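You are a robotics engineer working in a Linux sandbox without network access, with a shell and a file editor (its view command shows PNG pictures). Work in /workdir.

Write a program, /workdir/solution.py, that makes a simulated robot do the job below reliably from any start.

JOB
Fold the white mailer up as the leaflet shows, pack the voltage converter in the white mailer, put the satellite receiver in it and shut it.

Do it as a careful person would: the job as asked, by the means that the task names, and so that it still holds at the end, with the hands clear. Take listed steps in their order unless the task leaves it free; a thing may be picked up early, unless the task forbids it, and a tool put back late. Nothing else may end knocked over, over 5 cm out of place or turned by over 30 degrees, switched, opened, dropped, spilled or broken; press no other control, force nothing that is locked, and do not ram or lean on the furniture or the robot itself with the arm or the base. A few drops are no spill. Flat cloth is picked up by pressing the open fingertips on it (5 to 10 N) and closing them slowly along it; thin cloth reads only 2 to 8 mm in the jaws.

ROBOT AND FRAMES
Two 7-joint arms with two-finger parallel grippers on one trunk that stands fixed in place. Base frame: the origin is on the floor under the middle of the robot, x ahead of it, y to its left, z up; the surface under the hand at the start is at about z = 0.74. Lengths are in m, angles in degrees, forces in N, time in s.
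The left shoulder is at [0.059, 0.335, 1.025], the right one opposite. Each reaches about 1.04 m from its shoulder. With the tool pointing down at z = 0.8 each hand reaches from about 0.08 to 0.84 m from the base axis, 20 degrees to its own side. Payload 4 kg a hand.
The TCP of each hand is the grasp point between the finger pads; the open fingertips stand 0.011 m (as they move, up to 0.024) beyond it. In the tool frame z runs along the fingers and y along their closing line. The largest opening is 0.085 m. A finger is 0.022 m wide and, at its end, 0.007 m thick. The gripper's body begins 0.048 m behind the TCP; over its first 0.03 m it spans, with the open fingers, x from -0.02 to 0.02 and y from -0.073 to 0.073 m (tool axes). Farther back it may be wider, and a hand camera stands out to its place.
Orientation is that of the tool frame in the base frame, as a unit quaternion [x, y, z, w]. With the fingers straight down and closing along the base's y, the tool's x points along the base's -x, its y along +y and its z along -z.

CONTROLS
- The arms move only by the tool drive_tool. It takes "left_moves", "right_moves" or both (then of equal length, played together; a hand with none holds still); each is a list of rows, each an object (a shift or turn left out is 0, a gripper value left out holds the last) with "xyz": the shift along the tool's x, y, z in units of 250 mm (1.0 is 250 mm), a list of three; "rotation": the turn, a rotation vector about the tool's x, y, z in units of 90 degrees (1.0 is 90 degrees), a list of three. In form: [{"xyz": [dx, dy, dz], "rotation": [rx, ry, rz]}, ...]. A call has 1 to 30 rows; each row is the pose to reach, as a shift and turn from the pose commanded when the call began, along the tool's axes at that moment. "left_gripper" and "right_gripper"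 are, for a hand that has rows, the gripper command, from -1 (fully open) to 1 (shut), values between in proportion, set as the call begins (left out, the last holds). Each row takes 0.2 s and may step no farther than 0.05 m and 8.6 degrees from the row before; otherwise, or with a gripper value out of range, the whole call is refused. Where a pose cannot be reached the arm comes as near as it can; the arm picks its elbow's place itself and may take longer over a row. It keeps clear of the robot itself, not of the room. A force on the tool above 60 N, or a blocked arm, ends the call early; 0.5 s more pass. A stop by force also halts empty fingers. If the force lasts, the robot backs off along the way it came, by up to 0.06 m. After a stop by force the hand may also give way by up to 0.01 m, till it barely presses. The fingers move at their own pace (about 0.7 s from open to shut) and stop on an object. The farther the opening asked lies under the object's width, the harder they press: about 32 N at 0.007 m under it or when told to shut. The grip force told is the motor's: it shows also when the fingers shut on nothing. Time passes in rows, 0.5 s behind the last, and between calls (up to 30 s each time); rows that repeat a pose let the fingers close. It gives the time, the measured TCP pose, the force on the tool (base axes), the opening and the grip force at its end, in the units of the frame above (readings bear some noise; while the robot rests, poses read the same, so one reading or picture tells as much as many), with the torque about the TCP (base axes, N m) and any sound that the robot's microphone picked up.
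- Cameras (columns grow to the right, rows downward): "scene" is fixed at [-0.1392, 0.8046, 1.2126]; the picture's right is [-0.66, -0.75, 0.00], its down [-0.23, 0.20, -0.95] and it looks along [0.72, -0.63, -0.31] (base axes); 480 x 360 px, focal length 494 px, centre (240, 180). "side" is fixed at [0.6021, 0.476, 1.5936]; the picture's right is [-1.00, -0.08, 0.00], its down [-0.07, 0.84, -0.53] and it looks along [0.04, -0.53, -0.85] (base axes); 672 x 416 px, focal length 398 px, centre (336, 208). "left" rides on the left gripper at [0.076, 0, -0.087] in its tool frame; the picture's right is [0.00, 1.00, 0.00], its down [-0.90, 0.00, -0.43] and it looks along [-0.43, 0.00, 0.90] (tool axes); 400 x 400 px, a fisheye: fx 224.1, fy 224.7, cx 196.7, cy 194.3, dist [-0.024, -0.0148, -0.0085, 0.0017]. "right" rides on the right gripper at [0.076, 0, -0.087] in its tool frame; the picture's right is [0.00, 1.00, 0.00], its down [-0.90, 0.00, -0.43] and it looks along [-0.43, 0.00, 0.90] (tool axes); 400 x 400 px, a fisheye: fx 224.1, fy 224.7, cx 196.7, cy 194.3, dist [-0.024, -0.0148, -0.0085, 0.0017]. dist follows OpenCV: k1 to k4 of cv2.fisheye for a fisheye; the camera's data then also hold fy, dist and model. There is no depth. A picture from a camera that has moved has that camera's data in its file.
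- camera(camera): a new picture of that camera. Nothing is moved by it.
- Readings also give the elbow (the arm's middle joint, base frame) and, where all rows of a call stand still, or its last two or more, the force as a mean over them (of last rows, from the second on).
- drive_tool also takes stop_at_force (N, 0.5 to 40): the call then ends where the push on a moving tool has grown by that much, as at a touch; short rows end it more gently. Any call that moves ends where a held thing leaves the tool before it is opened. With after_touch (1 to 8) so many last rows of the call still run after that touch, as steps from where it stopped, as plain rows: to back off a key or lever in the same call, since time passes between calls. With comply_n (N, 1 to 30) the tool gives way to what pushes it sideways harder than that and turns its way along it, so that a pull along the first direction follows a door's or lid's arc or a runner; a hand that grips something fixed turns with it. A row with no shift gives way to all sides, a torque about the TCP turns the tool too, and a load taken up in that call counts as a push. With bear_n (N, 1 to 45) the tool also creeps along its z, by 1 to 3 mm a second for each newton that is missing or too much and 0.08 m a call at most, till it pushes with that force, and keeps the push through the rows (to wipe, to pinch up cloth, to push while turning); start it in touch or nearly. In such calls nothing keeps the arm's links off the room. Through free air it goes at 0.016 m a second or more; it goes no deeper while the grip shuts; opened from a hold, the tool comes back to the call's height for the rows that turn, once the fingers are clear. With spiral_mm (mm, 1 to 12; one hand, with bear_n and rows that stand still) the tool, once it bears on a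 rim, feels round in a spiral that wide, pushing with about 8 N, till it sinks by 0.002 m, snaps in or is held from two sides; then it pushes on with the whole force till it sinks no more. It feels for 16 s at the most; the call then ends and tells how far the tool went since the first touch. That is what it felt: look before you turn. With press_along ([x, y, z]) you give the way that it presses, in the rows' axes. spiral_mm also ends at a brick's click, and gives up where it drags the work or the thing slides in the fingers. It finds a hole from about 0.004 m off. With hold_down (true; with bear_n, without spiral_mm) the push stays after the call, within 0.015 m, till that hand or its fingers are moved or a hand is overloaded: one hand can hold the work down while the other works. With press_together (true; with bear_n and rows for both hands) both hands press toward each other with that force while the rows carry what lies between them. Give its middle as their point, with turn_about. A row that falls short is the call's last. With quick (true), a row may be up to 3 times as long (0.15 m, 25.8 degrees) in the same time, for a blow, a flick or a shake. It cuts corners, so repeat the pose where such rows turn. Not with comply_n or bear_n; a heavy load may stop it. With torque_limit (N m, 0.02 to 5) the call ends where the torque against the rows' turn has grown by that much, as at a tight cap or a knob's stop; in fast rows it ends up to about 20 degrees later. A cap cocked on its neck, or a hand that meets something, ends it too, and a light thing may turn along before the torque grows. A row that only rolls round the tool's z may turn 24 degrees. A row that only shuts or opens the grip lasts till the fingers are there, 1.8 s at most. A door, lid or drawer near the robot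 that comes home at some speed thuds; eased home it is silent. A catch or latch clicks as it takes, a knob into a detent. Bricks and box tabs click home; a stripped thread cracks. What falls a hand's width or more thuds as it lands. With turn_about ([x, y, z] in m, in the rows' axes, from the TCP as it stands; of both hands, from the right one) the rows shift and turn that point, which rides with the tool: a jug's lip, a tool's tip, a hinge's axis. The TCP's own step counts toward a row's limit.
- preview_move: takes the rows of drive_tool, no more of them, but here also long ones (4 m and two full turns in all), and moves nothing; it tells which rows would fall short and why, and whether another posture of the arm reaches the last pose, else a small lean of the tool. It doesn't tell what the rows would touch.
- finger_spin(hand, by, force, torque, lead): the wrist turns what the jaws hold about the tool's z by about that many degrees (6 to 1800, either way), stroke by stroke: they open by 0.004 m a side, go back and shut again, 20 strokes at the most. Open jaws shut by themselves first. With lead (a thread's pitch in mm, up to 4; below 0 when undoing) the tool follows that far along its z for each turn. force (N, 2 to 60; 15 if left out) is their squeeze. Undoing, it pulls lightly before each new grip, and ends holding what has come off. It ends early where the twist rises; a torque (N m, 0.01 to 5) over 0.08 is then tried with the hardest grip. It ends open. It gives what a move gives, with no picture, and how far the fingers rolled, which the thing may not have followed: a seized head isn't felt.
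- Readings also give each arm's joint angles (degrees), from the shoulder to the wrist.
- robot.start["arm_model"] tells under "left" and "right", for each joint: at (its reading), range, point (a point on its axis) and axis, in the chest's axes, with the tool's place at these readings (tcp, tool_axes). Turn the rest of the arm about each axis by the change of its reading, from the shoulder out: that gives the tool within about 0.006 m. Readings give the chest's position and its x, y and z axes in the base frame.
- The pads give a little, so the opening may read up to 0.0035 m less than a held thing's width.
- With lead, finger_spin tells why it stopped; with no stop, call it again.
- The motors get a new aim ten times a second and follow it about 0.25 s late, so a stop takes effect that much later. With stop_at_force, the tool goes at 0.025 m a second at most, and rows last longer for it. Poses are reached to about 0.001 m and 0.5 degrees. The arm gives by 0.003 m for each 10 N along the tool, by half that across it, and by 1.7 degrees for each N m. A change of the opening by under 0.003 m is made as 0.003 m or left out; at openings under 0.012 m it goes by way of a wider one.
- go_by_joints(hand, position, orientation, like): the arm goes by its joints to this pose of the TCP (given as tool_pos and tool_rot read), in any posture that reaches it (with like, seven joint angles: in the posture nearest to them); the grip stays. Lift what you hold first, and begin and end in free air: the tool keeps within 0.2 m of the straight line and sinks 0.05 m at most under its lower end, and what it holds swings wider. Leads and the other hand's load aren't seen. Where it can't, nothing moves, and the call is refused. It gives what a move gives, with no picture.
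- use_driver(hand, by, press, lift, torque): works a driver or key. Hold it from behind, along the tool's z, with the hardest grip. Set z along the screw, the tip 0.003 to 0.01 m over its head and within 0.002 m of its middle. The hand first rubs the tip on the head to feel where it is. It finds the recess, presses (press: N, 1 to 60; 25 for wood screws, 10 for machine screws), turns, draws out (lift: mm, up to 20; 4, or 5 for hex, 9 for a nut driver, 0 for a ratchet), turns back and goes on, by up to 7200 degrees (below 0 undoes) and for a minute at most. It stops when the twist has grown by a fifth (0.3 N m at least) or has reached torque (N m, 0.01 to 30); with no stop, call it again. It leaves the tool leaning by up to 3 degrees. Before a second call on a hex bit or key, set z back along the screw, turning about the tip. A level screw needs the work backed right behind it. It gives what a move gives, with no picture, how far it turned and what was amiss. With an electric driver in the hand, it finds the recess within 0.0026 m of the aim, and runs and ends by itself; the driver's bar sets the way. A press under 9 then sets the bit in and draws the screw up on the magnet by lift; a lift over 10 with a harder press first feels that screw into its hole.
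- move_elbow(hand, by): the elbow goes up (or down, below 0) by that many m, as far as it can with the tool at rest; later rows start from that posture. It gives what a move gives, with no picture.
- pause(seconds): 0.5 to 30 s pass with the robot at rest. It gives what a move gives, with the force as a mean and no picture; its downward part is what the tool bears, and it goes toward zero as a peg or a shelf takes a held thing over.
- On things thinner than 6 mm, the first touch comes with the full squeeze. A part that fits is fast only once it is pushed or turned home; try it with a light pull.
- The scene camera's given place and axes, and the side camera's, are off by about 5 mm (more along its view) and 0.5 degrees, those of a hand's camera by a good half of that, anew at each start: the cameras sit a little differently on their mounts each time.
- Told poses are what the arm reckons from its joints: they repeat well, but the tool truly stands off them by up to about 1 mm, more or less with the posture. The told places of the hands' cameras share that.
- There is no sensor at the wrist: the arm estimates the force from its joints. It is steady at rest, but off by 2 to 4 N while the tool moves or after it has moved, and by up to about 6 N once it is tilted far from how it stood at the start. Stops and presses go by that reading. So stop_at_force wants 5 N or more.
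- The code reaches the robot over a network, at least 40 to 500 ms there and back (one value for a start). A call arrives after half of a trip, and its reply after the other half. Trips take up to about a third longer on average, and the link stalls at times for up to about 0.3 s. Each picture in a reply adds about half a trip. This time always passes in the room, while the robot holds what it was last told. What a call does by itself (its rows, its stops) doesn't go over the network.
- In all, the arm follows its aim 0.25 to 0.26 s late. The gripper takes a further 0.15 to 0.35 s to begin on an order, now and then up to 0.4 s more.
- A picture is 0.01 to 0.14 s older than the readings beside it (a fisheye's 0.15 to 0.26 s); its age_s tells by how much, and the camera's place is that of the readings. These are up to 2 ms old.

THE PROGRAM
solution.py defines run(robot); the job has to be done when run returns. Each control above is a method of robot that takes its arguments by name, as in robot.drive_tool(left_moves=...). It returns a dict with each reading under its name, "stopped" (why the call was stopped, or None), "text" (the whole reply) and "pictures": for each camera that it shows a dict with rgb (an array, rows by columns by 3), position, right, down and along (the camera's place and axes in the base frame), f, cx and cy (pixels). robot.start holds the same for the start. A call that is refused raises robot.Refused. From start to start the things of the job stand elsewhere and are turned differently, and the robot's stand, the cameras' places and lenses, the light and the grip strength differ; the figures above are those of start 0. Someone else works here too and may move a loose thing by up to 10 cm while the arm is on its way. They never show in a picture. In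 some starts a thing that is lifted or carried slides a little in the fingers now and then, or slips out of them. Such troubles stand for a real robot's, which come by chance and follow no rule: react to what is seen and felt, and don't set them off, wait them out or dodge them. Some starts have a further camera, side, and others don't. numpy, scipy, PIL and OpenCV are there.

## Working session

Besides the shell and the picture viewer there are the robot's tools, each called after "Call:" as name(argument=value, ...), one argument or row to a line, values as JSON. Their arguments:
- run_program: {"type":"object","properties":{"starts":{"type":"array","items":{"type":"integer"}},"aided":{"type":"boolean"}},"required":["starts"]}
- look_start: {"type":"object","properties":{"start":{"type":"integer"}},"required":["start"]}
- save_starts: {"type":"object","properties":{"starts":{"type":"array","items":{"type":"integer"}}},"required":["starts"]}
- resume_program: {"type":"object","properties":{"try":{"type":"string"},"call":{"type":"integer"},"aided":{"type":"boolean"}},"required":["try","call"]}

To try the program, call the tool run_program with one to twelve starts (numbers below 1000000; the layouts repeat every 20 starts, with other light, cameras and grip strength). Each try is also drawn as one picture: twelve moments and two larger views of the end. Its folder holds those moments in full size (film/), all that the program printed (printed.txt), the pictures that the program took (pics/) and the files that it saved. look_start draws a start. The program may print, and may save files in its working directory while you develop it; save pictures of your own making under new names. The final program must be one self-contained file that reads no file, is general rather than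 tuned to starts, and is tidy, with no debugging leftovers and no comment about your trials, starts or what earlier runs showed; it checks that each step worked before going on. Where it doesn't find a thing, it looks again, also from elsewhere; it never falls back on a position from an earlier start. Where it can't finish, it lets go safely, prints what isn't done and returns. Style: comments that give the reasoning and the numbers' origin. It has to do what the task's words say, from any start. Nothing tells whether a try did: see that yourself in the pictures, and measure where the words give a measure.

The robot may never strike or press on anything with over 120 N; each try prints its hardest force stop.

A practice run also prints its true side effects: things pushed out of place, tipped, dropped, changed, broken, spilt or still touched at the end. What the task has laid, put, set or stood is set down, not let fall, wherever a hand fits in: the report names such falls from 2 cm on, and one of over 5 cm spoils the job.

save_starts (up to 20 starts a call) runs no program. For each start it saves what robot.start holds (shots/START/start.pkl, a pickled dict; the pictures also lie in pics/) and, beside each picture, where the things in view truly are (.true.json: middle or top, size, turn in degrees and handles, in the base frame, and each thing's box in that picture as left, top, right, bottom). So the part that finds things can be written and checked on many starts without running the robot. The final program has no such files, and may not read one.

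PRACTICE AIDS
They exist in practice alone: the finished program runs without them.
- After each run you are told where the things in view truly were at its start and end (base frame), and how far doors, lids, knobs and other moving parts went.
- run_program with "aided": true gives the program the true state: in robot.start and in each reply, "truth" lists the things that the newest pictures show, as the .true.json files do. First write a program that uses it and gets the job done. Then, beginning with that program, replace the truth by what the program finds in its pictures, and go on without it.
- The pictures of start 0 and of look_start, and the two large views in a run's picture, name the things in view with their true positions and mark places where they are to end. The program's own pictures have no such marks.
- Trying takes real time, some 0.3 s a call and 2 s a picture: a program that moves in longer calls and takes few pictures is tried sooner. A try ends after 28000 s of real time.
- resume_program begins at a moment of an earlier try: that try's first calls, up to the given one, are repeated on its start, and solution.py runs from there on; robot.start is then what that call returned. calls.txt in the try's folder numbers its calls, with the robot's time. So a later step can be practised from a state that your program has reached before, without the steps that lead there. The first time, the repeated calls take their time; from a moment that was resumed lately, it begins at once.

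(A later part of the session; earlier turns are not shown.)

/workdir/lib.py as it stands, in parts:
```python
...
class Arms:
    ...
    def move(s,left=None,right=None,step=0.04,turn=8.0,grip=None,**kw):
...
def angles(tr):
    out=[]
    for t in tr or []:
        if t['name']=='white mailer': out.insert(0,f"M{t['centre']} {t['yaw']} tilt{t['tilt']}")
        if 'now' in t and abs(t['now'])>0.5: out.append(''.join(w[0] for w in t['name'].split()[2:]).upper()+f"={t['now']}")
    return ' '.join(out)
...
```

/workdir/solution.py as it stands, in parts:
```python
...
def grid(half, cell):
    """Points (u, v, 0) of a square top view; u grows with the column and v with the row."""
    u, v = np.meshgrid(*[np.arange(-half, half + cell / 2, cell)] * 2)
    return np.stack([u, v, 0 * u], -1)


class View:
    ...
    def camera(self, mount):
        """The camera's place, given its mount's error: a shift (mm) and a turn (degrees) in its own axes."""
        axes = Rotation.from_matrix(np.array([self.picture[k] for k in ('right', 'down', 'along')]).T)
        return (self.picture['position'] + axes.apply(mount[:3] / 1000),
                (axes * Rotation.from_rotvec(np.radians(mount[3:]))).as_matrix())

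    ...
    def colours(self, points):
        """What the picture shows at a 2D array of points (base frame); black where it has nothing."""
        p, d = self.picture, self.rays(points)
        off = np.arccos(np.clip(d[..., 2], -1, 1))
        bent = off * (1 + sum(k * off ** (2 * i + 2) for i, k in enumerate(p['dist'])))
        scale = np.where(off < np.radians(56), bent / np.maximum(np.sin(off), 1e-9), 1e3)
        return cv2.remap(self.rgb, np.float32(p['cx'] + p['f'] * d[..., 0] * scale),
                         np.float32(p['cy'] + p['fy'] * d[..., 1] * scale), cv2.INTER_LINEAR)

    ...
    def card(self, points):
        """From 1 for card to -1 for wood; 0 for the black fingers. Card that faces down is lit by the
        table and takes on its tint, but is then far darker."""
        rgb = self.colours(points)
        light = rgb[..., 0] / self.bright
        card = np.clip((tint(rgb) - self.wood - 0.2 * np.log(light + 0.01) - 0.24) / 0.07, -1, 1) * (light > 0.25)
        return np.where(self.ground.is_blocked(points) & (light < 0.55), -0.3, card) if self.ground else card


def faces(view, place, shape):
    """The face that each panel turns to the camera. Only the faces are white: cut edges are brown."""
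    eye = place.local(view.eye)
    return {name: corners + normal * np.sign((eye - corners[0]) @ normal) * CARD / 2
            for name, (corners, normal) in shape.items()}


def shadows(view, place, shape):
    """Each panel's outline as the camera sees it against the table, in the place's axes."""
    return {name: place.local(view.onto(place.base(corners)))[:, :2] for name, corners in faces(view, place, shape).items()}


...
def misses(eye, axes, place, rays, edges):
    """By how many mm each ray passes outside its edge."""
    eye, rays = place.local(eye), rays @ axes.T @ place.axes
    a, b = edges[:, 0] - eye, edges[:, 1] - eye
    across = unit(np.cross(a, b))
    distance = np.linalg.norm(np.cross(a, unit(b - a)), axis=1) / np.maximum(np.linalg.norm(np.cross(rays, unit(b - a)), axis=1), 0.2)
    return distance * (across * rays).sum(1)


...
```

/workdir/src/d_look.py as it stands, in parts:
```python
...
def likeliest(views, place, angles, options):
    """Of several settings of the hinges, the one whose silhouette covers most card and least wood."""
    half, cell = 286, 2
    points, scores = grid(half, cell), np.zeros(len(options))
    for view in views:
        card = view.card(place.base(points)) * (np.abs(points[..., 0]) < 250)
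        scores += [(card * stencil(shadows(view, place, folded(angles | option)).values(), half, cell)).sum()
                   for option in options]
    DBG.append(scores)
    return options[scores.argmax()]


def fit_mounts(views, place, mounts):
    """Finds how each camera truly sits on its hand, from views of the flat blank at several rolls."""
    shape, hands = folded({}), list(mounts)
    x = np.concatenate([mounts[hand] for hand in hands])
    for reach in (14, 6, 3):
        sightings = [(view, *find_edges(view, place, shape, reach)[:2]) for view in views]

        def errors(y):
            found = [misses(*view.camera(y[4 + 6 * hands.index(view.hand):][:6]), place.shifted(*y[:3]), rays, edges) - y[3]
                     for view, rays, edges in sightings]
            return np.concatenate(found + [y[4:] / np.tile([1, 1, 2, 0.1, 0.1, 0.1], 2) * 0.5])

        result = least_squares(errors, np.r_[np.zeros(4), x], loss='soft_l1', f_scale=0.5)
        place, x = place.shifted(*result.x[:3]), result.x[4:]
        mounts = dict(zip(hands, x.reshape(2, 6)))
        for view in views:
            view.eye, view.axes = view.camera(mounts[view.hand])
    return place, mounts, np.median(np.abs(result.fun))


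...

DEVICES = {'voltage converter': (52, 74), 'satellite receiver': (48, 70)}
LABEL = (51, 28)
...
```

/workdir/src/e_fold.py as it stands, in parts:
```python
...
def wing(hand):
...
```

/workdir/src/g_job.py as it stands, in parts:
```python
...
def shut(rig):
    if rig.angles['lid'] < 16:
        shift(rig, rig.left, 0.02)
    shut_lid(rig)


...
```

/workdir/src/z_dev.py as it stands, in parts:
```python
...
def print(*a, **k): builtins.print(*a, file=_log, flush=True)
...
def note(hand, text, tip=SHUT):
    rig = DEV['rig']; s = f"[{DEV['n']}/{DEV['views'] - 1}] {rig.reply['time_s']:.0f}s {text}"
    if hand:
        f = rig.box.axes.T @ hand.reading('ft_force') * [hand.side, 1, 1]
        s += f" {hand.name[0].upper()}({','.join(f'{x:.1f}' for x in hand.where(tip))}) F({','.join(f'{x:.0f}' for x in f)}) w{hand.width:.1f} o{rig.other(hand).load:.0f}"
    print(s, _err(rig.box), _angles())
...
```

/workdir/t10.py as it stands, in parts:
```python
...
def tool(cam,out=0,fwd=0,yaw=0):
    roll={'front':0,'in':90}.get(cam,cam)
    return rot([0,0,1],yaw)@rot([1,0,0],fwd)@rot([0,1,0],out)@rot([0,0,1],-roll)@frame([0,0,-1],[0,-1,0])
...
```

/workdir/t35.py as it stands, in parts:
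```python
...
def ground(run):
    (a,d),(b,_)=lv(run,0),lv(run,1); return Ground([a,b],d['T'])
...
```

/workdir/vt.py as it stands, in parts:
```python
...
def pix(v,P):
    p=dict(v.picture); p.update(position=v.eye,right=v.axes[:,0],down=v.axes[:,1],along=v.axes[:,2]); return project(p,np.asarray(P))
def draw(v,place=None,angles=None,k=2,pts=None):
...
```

```bash
cd /workdir && rm -rf src_old && cp -r src src_old && cat > src/a_geo.py <<'E'
"""Folds a white mailer from its flat blank, packs two devices in it and shuts it.

The order is the leaflet's: front and back wall up, the four ears in, each side wall rolled over its
ears till its tabs click into the floor, converter and receiver in, wings and tuck flap bent, lid shut.

Two properties of the card shape every move. A crease springs back to a good half of the angle it was
bent to, so panels are overbent: about 135 degrees for a wall, 170 for an ear or a wing. And the blank
weighs next to nothing, so one hand pins it to the table while the other folds.

After each step both hand cameras look, and a model of the hinged panels is fitted to their pictures.
That tells where the mailer lies now and whether the step worked; if it did not, it is done again.

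Places on the mailer or on a device are (u, v, z) in mm, places in the base frame are in m, and all
angles are in degrees. On the mailer, the origin is on the table under the middle of its floor, u runs
toward the right side wall and v toward the lid.
"""
from contextlib import suppress

import cv2
import numpy as np
from scipy.optimize import least_squares
from scipy.spatial.transform import Rotation

# ------------------------------------------------------------------------------------- geometry

TABLE = 0.74  # height of the table top, as given with the robot
X, Y, Z = np.eye(3)


def sind(a):
    return np.sin(np.radians(a))


def cosd(a):
    return np.cos(np.radians(a))


def unit(v):
    return v / np.linalg.norm(v, axis=-1, keepdims=True)


def rot(axis, degrees):
    return Rotation.from_rotvec(np.asarray(axis) * np.radians(degrees)).as_matrix()


def turn_between(a, b):
    """The turn from orientation a to b, as a rotation vector in a's axes."""
    return Rotation.from_matrix(a.T @ b).as_rotvec()


def swing(a, b):
    """The shortest turn from direction a to b."""
    axis = np.cross(a, b)
    size = np.linalg.norm(axis)
    return Rotation.from_rotvec(axis / max(size, 1e-9) * np.arctan2(size, a @ b))


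def wrap(degrees, period=360):
    return (degrees + period / 2) % period - period / 2


class Place:
    """Where a thing lies on the table. At yaw -90 its u points to the robot's right and its v away."""

    def __init__(self, x, y, yaw):
        self.x, self.y, self.yaw = x, y, yaw
        self.origin = np.array([x, y, TABLE])
        self.axes = rot(Z, yaw)

    def base(self, q):
        return self.origin + np.asarray(q, float) @ self.axes.T / 1000

    def local(self, p):
        return (p - self.origin) @ self.axes * 1000

    def shifted(self, u, v, turn=0):
        return Place(*self.base([u, v, 0])[:2], self.yaw + turn)

    def toward(self, other, part):
        x, y, _ = self.origin + (other.origin - self.origin) * part
        return Place(x, y, self.yaw + wrap(other.yaw - self.yaw) * part)

    def near(self, other, mm, degrees):
        return (np.linalg.norm(self.local(other.origin)) < mm
                and abs(wrap(self.yaw - other.yaw)) < degrees)


# ----------------------------------------------------------------------------- the mailer's model

CARD = 3.0  # thickness of the card
WALL = 90.3  # u of the middle of a finished side wall, between the outer wall (93.4) and the inner (86.7)


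def panel_table():
    """name: (parent, a point on the hinge, the hinge's axis, outline), as measured on the flat blank.
    Folded, the box is 187 by 108 mm and its walls are 61 mm high."""
    def both_sides(half):
        return half + [(-u, v) for u, v in reversed(half)]

    panels = {
        'floor': (None, (0, 0), X, both_sides([(93.4, -54), (93.4, 54)])),
        'front': ('floor', (0, -54), -X, both_sides([(5, -106), (12, -114.5), (90, -114.5), (90, -54)])),
        'back': ('floor', (0, 54), X, both_sides([(90, 54), (90, 115)])),
        'lid': ('back', (0, 115), X, both_sides([(82, 115), (82, 219.5)])),
        'flap': ('lid', (0, 219.5), X, both_sides([(77, 219.5), (77, 255), (71, 268), (58, 274)])),
    }
    tabs = [(u, v + middle) for middle in (-28, 28) for u, v in ((219, -11), (222.8, -9), (222.8, 9), (219, 11))]
    ear = [(90, 57), (139, 57), (139, 97), (115, 112), (90, 112)]
    for side, s in (('right', 1), ('left', -1)):
        for name, parent, outline in (
                ('outer', 'floor', [(93.4, -54), (154.3, -54), (154.3, 54), (93.4, 54)]),
                ('top', side + ' outer', [(154.3, -52), (161, -52), (161, 52), (154.3, 52)]),
                ('inner', side + ' top', [(161, -51), (219, -48)] + tabs + [(219, 48), (161, 51)]),
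                ('front ear', 'front', [(u, -v) for u, v in ear]),
                ('back ear', 'back', ear),
                ('wing', 'lid', [(82, 117), (95, 120), (110, 130), (123, 144), (134, 160), (134, 194), (82, 212)])):
            panels[f'{side} {name}'] = (parent, (s * outline[0][0], 0), -s * Y, [(s * u, v) for u, v in outline])
    return panels


PANELS = panel_table()


def folded(angles):
    """name: (corners, normal) of each panel's middle plane, with the hinges at these angles."""
    frames, shape = {None: (np.eye(3), np.zeros(3))}, {}
    for name, (parent, point, axis, outline) in PANELS.items():
        R0, t0 = frames[parent]
        R, hinge = rot(axis, angles.get(name, 0)), np.array([*point, CARD / 2])
        R, t = frames[name] = R0 @ R, R0 @ (hinge - R @ hinge) + t0
        shape[name] = np.c_[outline, np.full(len(outline), CARD / 2)] @ R.T + t, R[:, 2]
    return shape


def settled(angles):
    """The panels whose place is sure: those lying flat, and the walls once a side wall holds them.
    The rest hang on sprung creases, and so does the lid as soon as the back wall has lifted it."""
    sure = {None}
    for name, (parent, *_) in PANELS.items():
        walled = angles.get(name) == 90 and name.split()[-1] in ('front', 'back', 'outer', 'top')
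        if parent in sure and (walled or not angles.get(name)) and not (name == 'lid' and angles.get('back')):
            sure.add(name)
    return sure
E
cat > src/b_vis.py <<'E'


# ------------------------------------------------------------------------------------- pictures

def tint(rgb):
    """Blue against red: low on the wood, whether lit or shaded, and about 0.55 higher on white card.
    Adding 4 grey levels keeps the grain of black pixels out of it."""
    return np.log((rgb[..., 2] + 4) / (rgb[..., 0] + 4))


def grid(half, cell):
    """Points (u, v, 0) of a square top view; u grows with the column and v with the row."""
    u, v = np.meshgrid(*[np.arange(-half, half + cell / 2, cell)] * 2)
    return np.stack([u, v, 0 * u], -1)


def stencil(outlines, half, cell):
    """These outlines filled in, on the cells of grid(half, cell)."""
    mask = np.zeros((int(2 * half / cell) + 1,) * 2, np.uint8)
    for outline in outlines:
        cv2.fillPoly(mask, [np.int32(np.round((np.clip(outline, -5000, 5000) + half) / cell * 16))], 1, shift=4)
    return mask


class View:
    """One picture of a hand's fisheye camera. The fixed cameras are too far off to tell millimetres."""

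    def __init__(self, picture, mount, hand=None, ground=None):
        self.picture, self.hand, self.ground = picture, hand, ground
        self.rgb = np.asarray(picture['rgb'], np.float32)
        self.eye, self.axes = self.camera(mount)

    def camera(self, mount):
        """The camera's place, given its mount's error: a shift (mm) and a turn (degrees) in its own axes."""
        axes = Rotation.from_matrix(np.array([self.picture[k] for k in ('right', 'down', 'along')]).T)
        return (self.picture['position'] + axes.apply(mount[:3] / 1000),
                (axes * Rotation.from_rotvec(np.radians(mount[3:]))).as_matrix())

    def rays(self, points):
        return unit((points - self.eye) @ self.axes)

    def colours(self, points):
        """What the picture shows at a 2D array of points (base frame); black where it has nothing.
        This is OpenCV's fisheye model, kept to 56 degrees off the axis, a little beyond the picture's sides."""
        p, d = self.picture, self.rays(points)
        off = np.arccos(np.clip(d[..., 2], -1, 1))
        bent = off * (1 + sum(k * off ** (2 * i + 2) for i, k in enumerate(p['dist'])))
        scale = np.where(off < np.radians(56), bent / np.maximum(np.sin(off), 1e-9), 1e3)
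        return cv2.remap(self.rgb, np.float32(p['cx'] + p['f'] * d[..., 0] * scale),
                         np.float32(p['cy'] + p['fy'] * d[..., 1] * scale), cv2.INTER_LINEAR)

    def onto_table(self, points):
        """Where the lines of sight through these points meet the table."""
        d = points - self.eye
        return self.eye + d * (TABLE - self.eye[2]) / np.minimum(d[..., 2:], -0.01)

    def gauge(self, place):
        """Takes the wood's tint and brightness from around a place, as each picture has its own cast.
        The blank covers under a third of that square, so the lower quartile of what is lit is wood."""
        rgb = self.colours(place.base(grid(330, 10))).reshape(-1, 3)
        rgb = rgb[rgb[:, 0] > 0.4 * np.percentile(rgb[:, 0], 90)] if rgb[:, 0].any() else self.rgb.reshape(-1, 3)
        self.wood = np.percentile(tint(rgb), 25)
        self.bright = np.median(rgb[tint(rgb) < self.wood + 0.1, 0])

    def kinds(self, rgb):
        """1 for white, -1 for wood, split halfway between their tints; 0 for what is too dark to tell."""
        return np.where(tint(rgb) > self.wood + 0.28, 1, -1) * (rgb[..., 0] > 0.4 * self.bright)

    def card(self, points):
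        """From 1 for card to -1 for wood; 0 for the black fingers. Card that faces down is lit by the
        table and takes on its tint, but is then far darker, so darkness counts toward card. Beyond the
        table's edge it cannot: the floor is dark too."""
        rgb = self.colours(points)
        light = rgb[..., 0] / self.bright
        card = np.clip((tint(rgb) - self.wood - 0.2 * np.log(light + 0.01) - 0.24) / 0.07, -1, 1) * (light > 0.25)
        return np.where(self.ground.is_blocked(points) & (light < 0.55), -0.3, card) if self.ground else card


def faces(view, place, shape):
    """The face that each panel turns to the camera. Only the faces are white: cut edges are brown."""
    eye = place.local(view.eye)
    return {name: corners + normal * np.sign((eye - corners[0]) @ normal) * CARD / 2
            for name, (corners, normal) in shape.items()}


def shadows(view, place, shape):
    """Each panel's outline as the camera sees it against the table, in the place's axes."""
    return {name: place.local(view.onto_table(place.base(corners)))[:, :2]
            for name, corners in faces(view, place, shape).items()}


def rough_place(views, guess, angles, reach, turns):
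    """Slides the mailer's silhouette over the top views: card inside it, wood in a band 20 mm around it."""
    cell, half = 5, 300  # the blank reaches 274 mm from its origin
    shape, sure, best = folded(angles), settled(angles), (-np.inf, guess)
    for turn in turns:
        place, match = guess.shifted(0, 0, turn), 0
        for view in views:
            outlines = shadows(view, place, shape)
            inside = stencil([outlines[name] for name in outlines if name in sure], half, cell)
            band = cv2.dilate(inside, np.ones((9, 9), np.uint8)) > stencil(outlines.values(), half, cell)
            match += cv2.matchTemplate(np.float32(view.card(place.base(grid(half + reach, cell)))),
                                       np.float32(inside / inside.sum() - band / band.sum()), cv2.TM_CCORR)
        _, score, _, (column, row) = cv2.minMaxLoc(match)
        if score > best[0]:
            best = score, place.shifted(column * cell - reach, row * cell - reach)
    return best[1]


def silhouette(view, place, shape):
    """Spots every 4 mm along the model's edges that have the table behind them, each with its
    outward normal, its edge and its panel's name."""
    outlines = shadows(view, place, shape)
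    half = 400
    mask = stencil(outlines.values(), half, 1)
    spots, normals, edges, names = [], [], [], []
    for name, corners in faces(view, place, shape).items():
        outline = outlines[name]
        sense = np.sign(cv2.contourArea(np.float32(outline), True))
        for i in range(len(outline)):
            a, b = outline[i - 1], outline[i]
            length = np.linalg.norm(b - a)
            for s in np.arange(3, min(length, 500) - 2, 4):
                spots.append(a + (b - a) * s / length)
                normals.append(sense * np.array([b[1] - a[1], a[0] - b[0]]) / length)
                edges.append((corners[i - 1], corners[i]) if sense > 0 else (corners[i], corners[i - 1]))
                names.append(name)
    spots, normals, edges, names = map(np.array, (spots, normals, edges, names))
    outer = np.abs(spots).max(1) < half - 12
    for gap in (2, 5, 8):  # a slit between two panels is too narrow to show wood
        column, row = np.clip(np.round(spots + gap * normals + half), 0, 2 * half).astype(int).T
        outer &= mask[row, column] == 0
    return spots[outer], normals[outer], edges[outer], names[outer]


def find_edges(view, place, shape, reach):
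    """Looks across the silhouette, up to reach mm either way, for the step from card to wood.
    Gives each step's ray, the edge it belongs to and the panel's name."""
    spots, normals, edges, names = silhouette(view, place, shape)
    offsets = np.arange(-reach - 6, reach + 6.1, 0.5)
    across = spots[:, None] + offsets[:, None] * normals[:, None]
    rgb = view.colours(place.base(np.concatenate([across, 0 * across[..., :1]], -1)))
    # A pixel is about 1.5 mm, and blur spreads an edge over three: compare 4.5 mm (9 samples) to each side.
    means = cv2.blur(rgb, (7, 1))
    inside, outside = means[:, :-18], means[:, 18:]
    usable = (view.kinds(inside) != 0) & (view.kinds(outside) == -1)
    white = cv2.blur(np.clip((tint(rgb) - view.wood - 0.1) / 0.3, 0, 1), (9, 1))
    steps = (white[:, 5:-13] - white[:, 13:-5]) * usable
    rows, best = np.arange(len(spots)), steps.argmax(1)
    inside, outside = inside[rows, best], outside[rows, best]
    found = (steps[rows, best] > 0.35) & (tint(inside) - tint(outside) > 0.2)
    # Blue beyond the wood's share of it is nil on the wood and mixes linearly across the blurred edge,
    # so its sum along the window places the edge to a fraction of a pixel.
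    share = outside[:, 2] / np.maximum(outside[:, 0], 1)
    window = rgb[rows[:, None], best[:, None] + np.arange(2, 17)]
    full = np.maximum(inside[:, 2] - share * inside[:, 0], 1)
    level = (window[..., 2] - share[:, None] * window[..., 0]) / full[:, None]
    at = offsets[best + 2] + 0.5 * (np.clip(2 * level - 0.5, 0, 1).sum(1) - 0.5)
    rays = view.rays(place.base(np.c_[spots + at[:, None] * normals, 0 * at]))
    return rays[found], edges[found], names[found]


def misses(eye, axes, place, rays, edges):
    """By how many mm each ray passes outside its edge."""
    eye, rays = place.local(eye), rays @ axes.T @ place.axes
    a, b = edges[:, 0] - eye, edges[:, 1] - eye
    along, across = unit(b - a), unit(np.cross(a, b))
    slant = np.maximum(np.linalg.norm(np.cross(rays, along), axis=1), 0.2)
    return np.linalg.norm(np.cross(a, along), axis=1) / slant * (across * rays).sum(1)


def fit_place(views, place, angles):
    """Moves the model till its edges lie on those seen, searching closer each round. Gives the place
    and its support: the mm of edge that agree with it, counted in the direction that has fewest."""
    shape, sure = folded(angles), list(settled(angles) - {None})
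    for reach in (14, 6, 3):
        sightings = []
        for view in views:
            rays, edges, names = find_edges(view, place, shape, reach)
            keep = np.isin(names, sure)
            sightings.append((view, rays[keep], edges[keep]))

        def errors(x):  # x / 30 is a faint pull toward staying put, for directions that no edge fixes
            return np.concatenate([misses(view.eye, view.axes, place.shifted(*x), rays, edges)
                                   for view, rays, edges in sightings] + [x / 30])

        result = least_squares(errors, np.zeros(3), loss='soft_l1', f_scale=0.5)
        place = place.shifted(*result.x)
    normals = unit(result.jac[:-3, :2][np.abs(result.fun[:-3]) < 1.5])
    return place, 4 * np.linalg.eigvalsh(normals.T @ normals)[0]


def find_place(views, guess, angles):
    """Tries the mailer where it was, and where its silhouette matches best within 130 mm, as someone
    may have moved it by 100. The new place has to be clearly better."""
    rough = rough_place(views, guess, angles, 130, range(-40, 41, 5))
    rough = rough_place(views, rough, angles, 30, range(-6, 7, 3))
    stayed, moved = (fit_place(views, start, angles) for start in (guess, rough))
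    return moved if moved[1] > 1.3 * stayed[1] else stayed


def likeliest(views, place, angles, options):
    """Of several settings of the hinges, the one whose silhouette covers most card and least wood.
    Beyond u = 250 there is no mailer, but there may be a white label."""
    half, cell = 286, 2
    points, scores = grid(half, cell), np.zeros(len(options))
    for view in views:
        card = view.card(place.base(points)) * (np.abs(points[..., 0]) < 250)
        scores += [(card * stencil(shadows(view, place, folded(angles | option)).values(), half, cell)).sum()
                   for option in options]
    note(None, f'margin {np.sort(scores)[-1] - np.sort(scores)[-2]:.0f} {options[scores.argmax()]}')
    return options[scores.argmax()]


def fit_mounts(views, place, mounts):
    """Finds how each camera truly sits on its hand, from views of the flat blank at several rolls.
    The unknowns are the blank's place, how far blur swells it, and six numbers a camera; these are
    drawn toward nil, in about the proportion of the mounts' stated errors. Also gives the median miss."""
    shape, hands = folded({}), list(mounts)
    x, leeway = np.concatenate([mounts[hand] for hand in hands]), np.tile([2, 2, 4, 0.2, 0.2, 0.2], 2)
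    for reach in (14, 6, 3):
        sightings = [(view, *find_edges(view, place, shape, reach)[:2]) for view in views]

        def errors(y):
            tried, mount = place.shifted(*y[:3]), dict(zip(hands, y[4:].reshape(2, 6)))
            return np.concatenate([misses(*view.camera(mount[view.hand]), tried, rays, edges) - y[3]
                                   for view, rays, edges in sightings] + [y[4:] / leeway])

        result = least_squares(errors, np.r_[np.zeros(4), x], loss='soft_l1', f_scale=0.5)
        place, x = place.shifted(*result.x[:3]), result.x[4:]
        mounts = dict(zip(hands, x.reshape(2, 6)))
        for view in views:
            view.eye, view.axes = view.camera(mounts[view.hand])
    return place, mounts, np.median(np.abs(result.fun))


# Where the folding suits the arms best: in the middle of their reach, square to the robot, and a little
# to the left, since the right hand does most of the work and needs room to lean outward.
SQUARE = Place(0.46, 0.085, -90)


class Ground:
    """Where the table top is free, in cells of 5 mm around SQUARE: bare wood, or under the blank."""
    HALF, CELL = 450, 5

    def __init__(self, views, blank):
        points = SQUARE.base(grid(self.HALF, self.CELL))
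        free = self.mask(blank, [c[:, :2] for c, _ in folded({}).values()], 15)
        for view in views:
            rgb, above_fingers = view.colours(points), view.rays(points)[..., 1] < 0.07
            free |= (view.kinds(rgb) == -1) & (rgb[..., 0] > 0.6 * view.bright) & above_fingers
        self.blocked = cv2.morphologyEx(1 - free, cv2.MORPH_OPEN, np.ones((3, 3), np.uint8))

    def mask(self, place, outlines, margin=0):
        outlines = [SQUARE.local(place.base(np.c_[o, np.zeros(len(o))]))[:, :2] for o in outlines]
        size = 2 * margin // self.CELL + 1
        return cv2.dilate(stencil(outlines, self.HALF, self.CELL), np.ones((size, size), np.uint8))

    def is_blocked(self, points):
        cells = np.clip((SQUARE.local(points) + self.HALF) / self.CELL + 0.5, 0, len(self.blocked) - 1).astype(int)
        return self.blocked[cells[..., 1], cells[..., 0]] > 0

    def spot(self, *rectangles):
        """The free place nearest to SQUARE, within 120 mm, for work that needs these rectangles clear.
        A blocked cell weighs as 3 mm of way; way to a side counts double, as it costs one arm its reach."""
        need = self.mask(SQUARE, [[(-u, a), (u, a), (u, b), (-u, b)] for u, a, b in rectangles])
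        n = 120 // self.CELL
        blocked = cv2.matchTemplate(np.float32(self.blocked), np.float32(need[n:-n, n:-n]), cv2.TM_CCORR)
        shifts = grid(n * self.CELL, self.CELL)
        cost = blocked * 3 + np.hypot(2 * shifts[..., 0], shifts[..., 1])
        return SQUARE.shifted(*shifts[np.unravel_index(cost.argmin(), cost.shape)][:2])


# Width and length of the two devices, in the order of packing; both are 18 mm high and carry a white label.
DEVICES = {'voltage converter': (52, 74), 'satellite receiver': (48, 70)}
LABEL = (51, 28)


def spot_devices(view, around, half, top):
    """name: place of each device in view whose top lies about top mm over the table; its v is its length.
    In a top view cut at many grey levels, a device shows as a bright rectangle the size of its label or,
    if its case is light, of the case. The label has to bear print. The receiver is the one with a blue case."""
    rgb = view.colours(around.base(grid(half, 1) + [0, 0, top]))
    light, groups = np.minimum(rgb[..., 0], rgb[..., 2]), []
    for level in np.geomspace(25, 245, 30):
        for contour in cv2.findContours(np.uint8(light > level), cv2.RETR_LIST, cv2.CHAIN_APPROX_NONE)[0]:
            area = -cv2.contourArea(contour, True)  # holes come out below nil
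            if not 900 < area < 4500:
                continue
            middle, (a, b), turn = cv2.minAreaRect(contour)
            misfit = min(np.abs(np.subtract((max(a, b), min(a, b)), size)).max() for size in (LABEL, (72, 50)))
            if misfit < 6 and area > 0.8 * a * b:
                group = next((g for g in groups if np.hypot(*np.subtract(g[0][:2], middle)) < 8), None)
                if group is None:
                    groups.append(group := [])
                group.append((*middle, turn + 90 * (a > b)))
    found = {}
    for group in sorted(groups, key=len):  # the rectangle that shows at most levels has the last word
        column, row, turn = np.array(group).T
        turn = turn[0] + np.median(wrap(turn - turn[0], 180))
        place = around.shifted(np.median(column) - half, np.median(row) - half, turn)
        points = grid(32, 1) + [0, 0, top]
        rgb, u, v = view.colours(place.base(points)), np.abs(points[..., 0]), np.abs(points[..., 1])
        text, margin, case = (u < 8) & (v < 19), (u > 9) & (u < 13) & (v < 22), (u < 22) & ((u > 17) | (v > 28))
        if rgb[text, 2].mean() < 0.98 * rgb[margin, 2].mean():
            cool = np.log((rgb[..., 1] + 4) / (rgb[..., 0] + 4))  # the label's white margin takes out the cast
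            blue = np.percentile(cool[case], 70) - np.median(cool[margin]) > 0.17
            found['satellite receiver' if blue else 'voltage converter'] = place
    return found
E
rm src/d_look.py
cat > src/c_arm.py <<'E'


# ----------------------------------------------------------------------------------------- arms

class Upset(Exception):
    """A step went otherwise than planned."""


def fingertip(width=0, finger=0):
    """In the tool's axes: the gripping edge of one fingertip (+1 or -1), or the middle between them.
    The tips stand 11 mm beyond the TCP when open and 24 when shut: they swing on links of 37 by 44 mm."""
    reach = 11 + np.sqrt(37 ** 2 + 44 ** 2 - (37 - (85.3 - width) / 2) ** 2) - 44
    return np.array([0, finger * width / 2, reach])


SHUT = fingertip()
DOWNWARD = np.array([-Y, -X, -Z]).T  # the tool's axes in the mailer's, fingers down and closing along u


class Hand:
    """One arm. Poses are written for the right hand in the mailer's axes, and mirrored for the left.
    Rows are queued first and then played, so that many go into one call."""

    def __init__(self, rig, name, side):
        self.rig, self.name, self.side = rig, name, side
        self.queue, self.opening, self.carrying = [], None, False
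        self.aim = self.pose  # the pose last commanded; under load the hand stands off it

    def reading(self, key):
        return np.array(self.rig.reply[f'{self.name}_{key}'])

    @property
    def pose(self):
        return self.reading('tool_pos'), Rotation.from_quat(self.reading('tool_rot')).as_matrix()

    @property
    def width(self):
        return 1000 * self.reading('grip_width')

    @property
    def load(self):
        """How hard the hand presses down, in N."""
        return self.reading('ft_force')[2]

    @property
    def last(self):
        return self.queue[-1] if self.queue else self.aim

    def at(self, u, v, z, out=0, fwd=0, roll=0, yaw=0, tip=SHUT, place=None):
        """The pose with the point tip of the tool at (u, v, z). The wrist leans outward by out and
        toward the robot by fwd; the camera faces the robot at roll 0, and the other hand at 90."""
        place = place or self.rig.box
        mirror, own = np.array([self.side, 1, 1]), np.array([1, self.side, 1])
        R = rot(Z, yaw) @ rot(X, fwd) @ rot(Y, out) @ rot(Z, -roll) @ DOWNWARD
        R = place.axes @ (mirror[:, None] * R * own)
        return place.base(mirror * [u, v, z]) - R @ (own * tip) / 1000, R

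    def where(self, tip=SHUT):
        """The measured (u, v, z) of a point of the tool."""
        p, R = self.pose
        return self.rig.box.local(p + R @ (tip * [1, self.side, 1]) / 1000) * [self.side, 1, 1]

    def in_reach(self, pose):
        """Leans a pose about the fingertips till the arm is neither stretched nor doubled up. By the arm's
        model the wrist is 0.334 m behind the tips, and at most 0.735 m from the shoulder."""
        p, R = pose
        shoulder, tips = np.array([0.059, -0.335 * self.side, 1.025]), p + R @ SHUT / 1000
        for lean in sorted(range(-30, 40, 2), key=abs):
            leaned = rot(unit(np.cross(tips - shoulder, Z)), lean) @ R
            if 0.31 < np.linalg.norm(tips - 0.334 * leaned[:, 2] - shoulder) < 0.715:
                break
        return tips - leaned @ SHUT / 1000, leaned

    def bearing(self, R):
        """The roll of an orientation, counted the way round that the last joint can take (-60 to 300)."""
        x = swing(R[:, 2], -Z).apply(R[:, 0])
        return wrap(np.degrees(np.arctan2(x[1] * self.side, -x[0])) - 120) + 120

    def grip(self, width):
        """Sets the opening (mm) that the next call begins with."""
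        self.opening = width
        return self

    def plan(self, poses, step=40):
        """Queues straight moves through the poses. A row takes 0.2 s and may go 50 mm and 8.6 degrees;
        here it goes step mm and 8 degrees at most, so step sets the speed."""
        for p, R in poses:
            p0, R0 = self.last
            turn = turn_between(R0, R)
            rows = max(np.linalg.norm(p - p0) * 1000 / step, np.degrees(np.linalg.norm(turn)) / 8)
            n = max(1, int(np.ceil(rows - 1e-6)))
            self.queue += [(p0 + (p - p0) * k / n, R0 @ Rotation.from_rotvec(turn * k / n).as_matrix())
                           for k in range(1, n + 1)]
        return self

    def wait(self, rows):
        return self.plan([self.last] * rows)

    def lift(self, mm, step=30):
        p, R = self.last
        return self.plan([(p + Z * mm / 1000, R)], step)

    def fly(self, *poses):
        """Queues quick rows through free air, of 50 mm and 16 degrees."""
        for p, R in poses:
            p0, R0 = self.last
            lean = swing(R0[:, 2], R[:, 2])
            roll = np.degrees(turn_between(lean.as_matrix() @ R0, R)[2])
            wanted = (self.bearing(R) - self.bearing(R0)) * self.side
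            roll = wanted + wrap(roll - wanted)
            rows = max(np.linalg.norm(p - p0) / 0.05, np.hypot(np.degrees(lean.magnitude()), roll) / 16)
            n = int(np.ceil(rows - 1e-6))
            self.queue += [(p0 + (p - p0) * k / n, (lean ** (k / n)).as_matrix() @ R0 @ rot(Z, roll * k / n))
                           for k in range(1, n + 1)]
        self.rig.quick = bool(self.queue) or self.rig.quick
        return self

    def go(self):
        self.rig.play()

    def feel(self, pose):
        """Moves slowly toward a pose and tells whether something was touched on the way. The force
        reading is off by up to 6 N, so a touch is 10."""
        self.go()
        self.plan([pose], 5)
        return self.rig.play(stop_at_force=10)

    def go_like(self, pose, joints):
        """Goes through free air by the joints, which also settles where the elbow is."""
        p, R = pose
        try:
            self.rig.call('go_by_joints', hand=self.name, position=p.tolist(),
                          orientation=Rotation.from_matrix(R).as_quat().tolist(), like=[float(q) for q in joints])
        except Upset:
            self.fly(pose).go()
        else:
            self.aim = pose
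            self.rig.true_up([self])


class Rig:
    """The robot, with what is known of the mailer."""

    def __init__(self, robot):
        self.robot, self.reply = robot, robot.start
        self.left, self.right = self.hands = Hand(self, 'left', -1), Hand(self, 'right', 1)
        self.quick = False  # whether the queued rows are quick ones
        self.mounts = {hand: np.zeros(6) for hand in self.hands}
        self.box, self.angles = SQUARE, {}  # the mailer's place and its hinges; SQUARE only aims the first look
        self.ground, self.views = None, []  # the free table, and the pictures of the last look
        self.clicks = 0  # tabs heard to click home on the side wall in hand
        self.tries = 0  # how often the present step has failed
        self.slot = 0  # u of the place in the box for the device in hand

    def other(self, hand):
        return self.left if hand is self.right else self.right

    def call(self, control, **arguments):
        try:
            self.reply = getattr(self.robot, control)(**arguments)
        except self.robot.Refused as refusal:
            raise Upset(f'a move was refused: {refusal}')
        self.clicks += sum(line.count('click') for line in self.reply['text'].splitlines() if line.startswith('heard'))

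    def play(self, **options):
        """Plays both hands' queues together, 30 rows to a call. Tells whether they ended at an awaited touch."""
        quick, self.quick = self.quick, False
        while any(hand.queue for hand in self.hands):
            n = min(30, max(len(hand.queue) for hand in self.hands))
            arguments, moving = {'quick': True} if quick else dict(options), {}
            for hand in self.hands:
                if not hand.queue:
                    continue
                poses, (p0, R0) = (hand.queue + [hand.last] * n)[:n], hand.aim
                arguments[hand.name + '_moves'] = [{'xyz': (R0.T @ (p - p0) / 0.25).tolist(),
                                                    'rotation': (turn_between(R0, R) / (np.pi / 2)).tolist()}
                                                   for p, R in poses]
                if hand.opening is not None:
                    arguments[hand.name + '_gripper'], hand.opening = 1 - 2 * hand.opening / 85, None
                moving[hand] = poses
            self.call('drive_tool', **arguments)
            stopped = self.reply['stopped']
            # Fingers that slide off a wall count as having lost a load; then the remaining rows go on.
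            halted = stopped and ('left the tool' not in stopped or any(hand.carrying for hand in self.hands))
            for hand, poses in moving.items():
                rest, hand.queue, hand.aim = hand.queue, [], hand.pose if stopped else poses[-1]
                if not stopped:
                    hand.queue = rest[n:]
                elif not halted:
                    hand.plan(rest[np.argmin([np.linalg.norm(p - hand.aim[0]) for p, _ in poses]):], 20)
            if halted and not options:
                raise Upset(stopped)
            if halted:
                return True
            if quick and not any(hand.queue for hand in self.hands):
                self.true_up(moving)
        return False

    def true_up(self, hands):
        """In free air a hand reaches its aim to 1 mm and 0.5 degrees. If it is off by about twice that,
        a row fell short, and the rows after it would all be off too: count again from where it is."""
        for hand in hands:
            (p, R), aim = hand.pose, hand.aim
            if np.linalg.norm(p - aim[0]) > 0.002 or np.linalg.norm(turn_between(R, aim[1])) > 0.015:
                hand.aim = p, R
                hand.plan([aim])
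        self.play()

    def view(self, hand):
        picture = self.robot.camera(camera=hand.name)['pictures'][hand.name]
        view = View(picture, self.mounts[hand], hand, self.ground)
        view.gauge(self.box)
        return view
E
cat z_dev.py 2>/dev/null | head -1; grep -n "DBG" src/*.py
```

```text
src/g_job.py:54:    note(None, f'judge {best} {np.sort(DBG[-1])[-1] - np.sort(DBG[-1])[-2]:.0f}')
```

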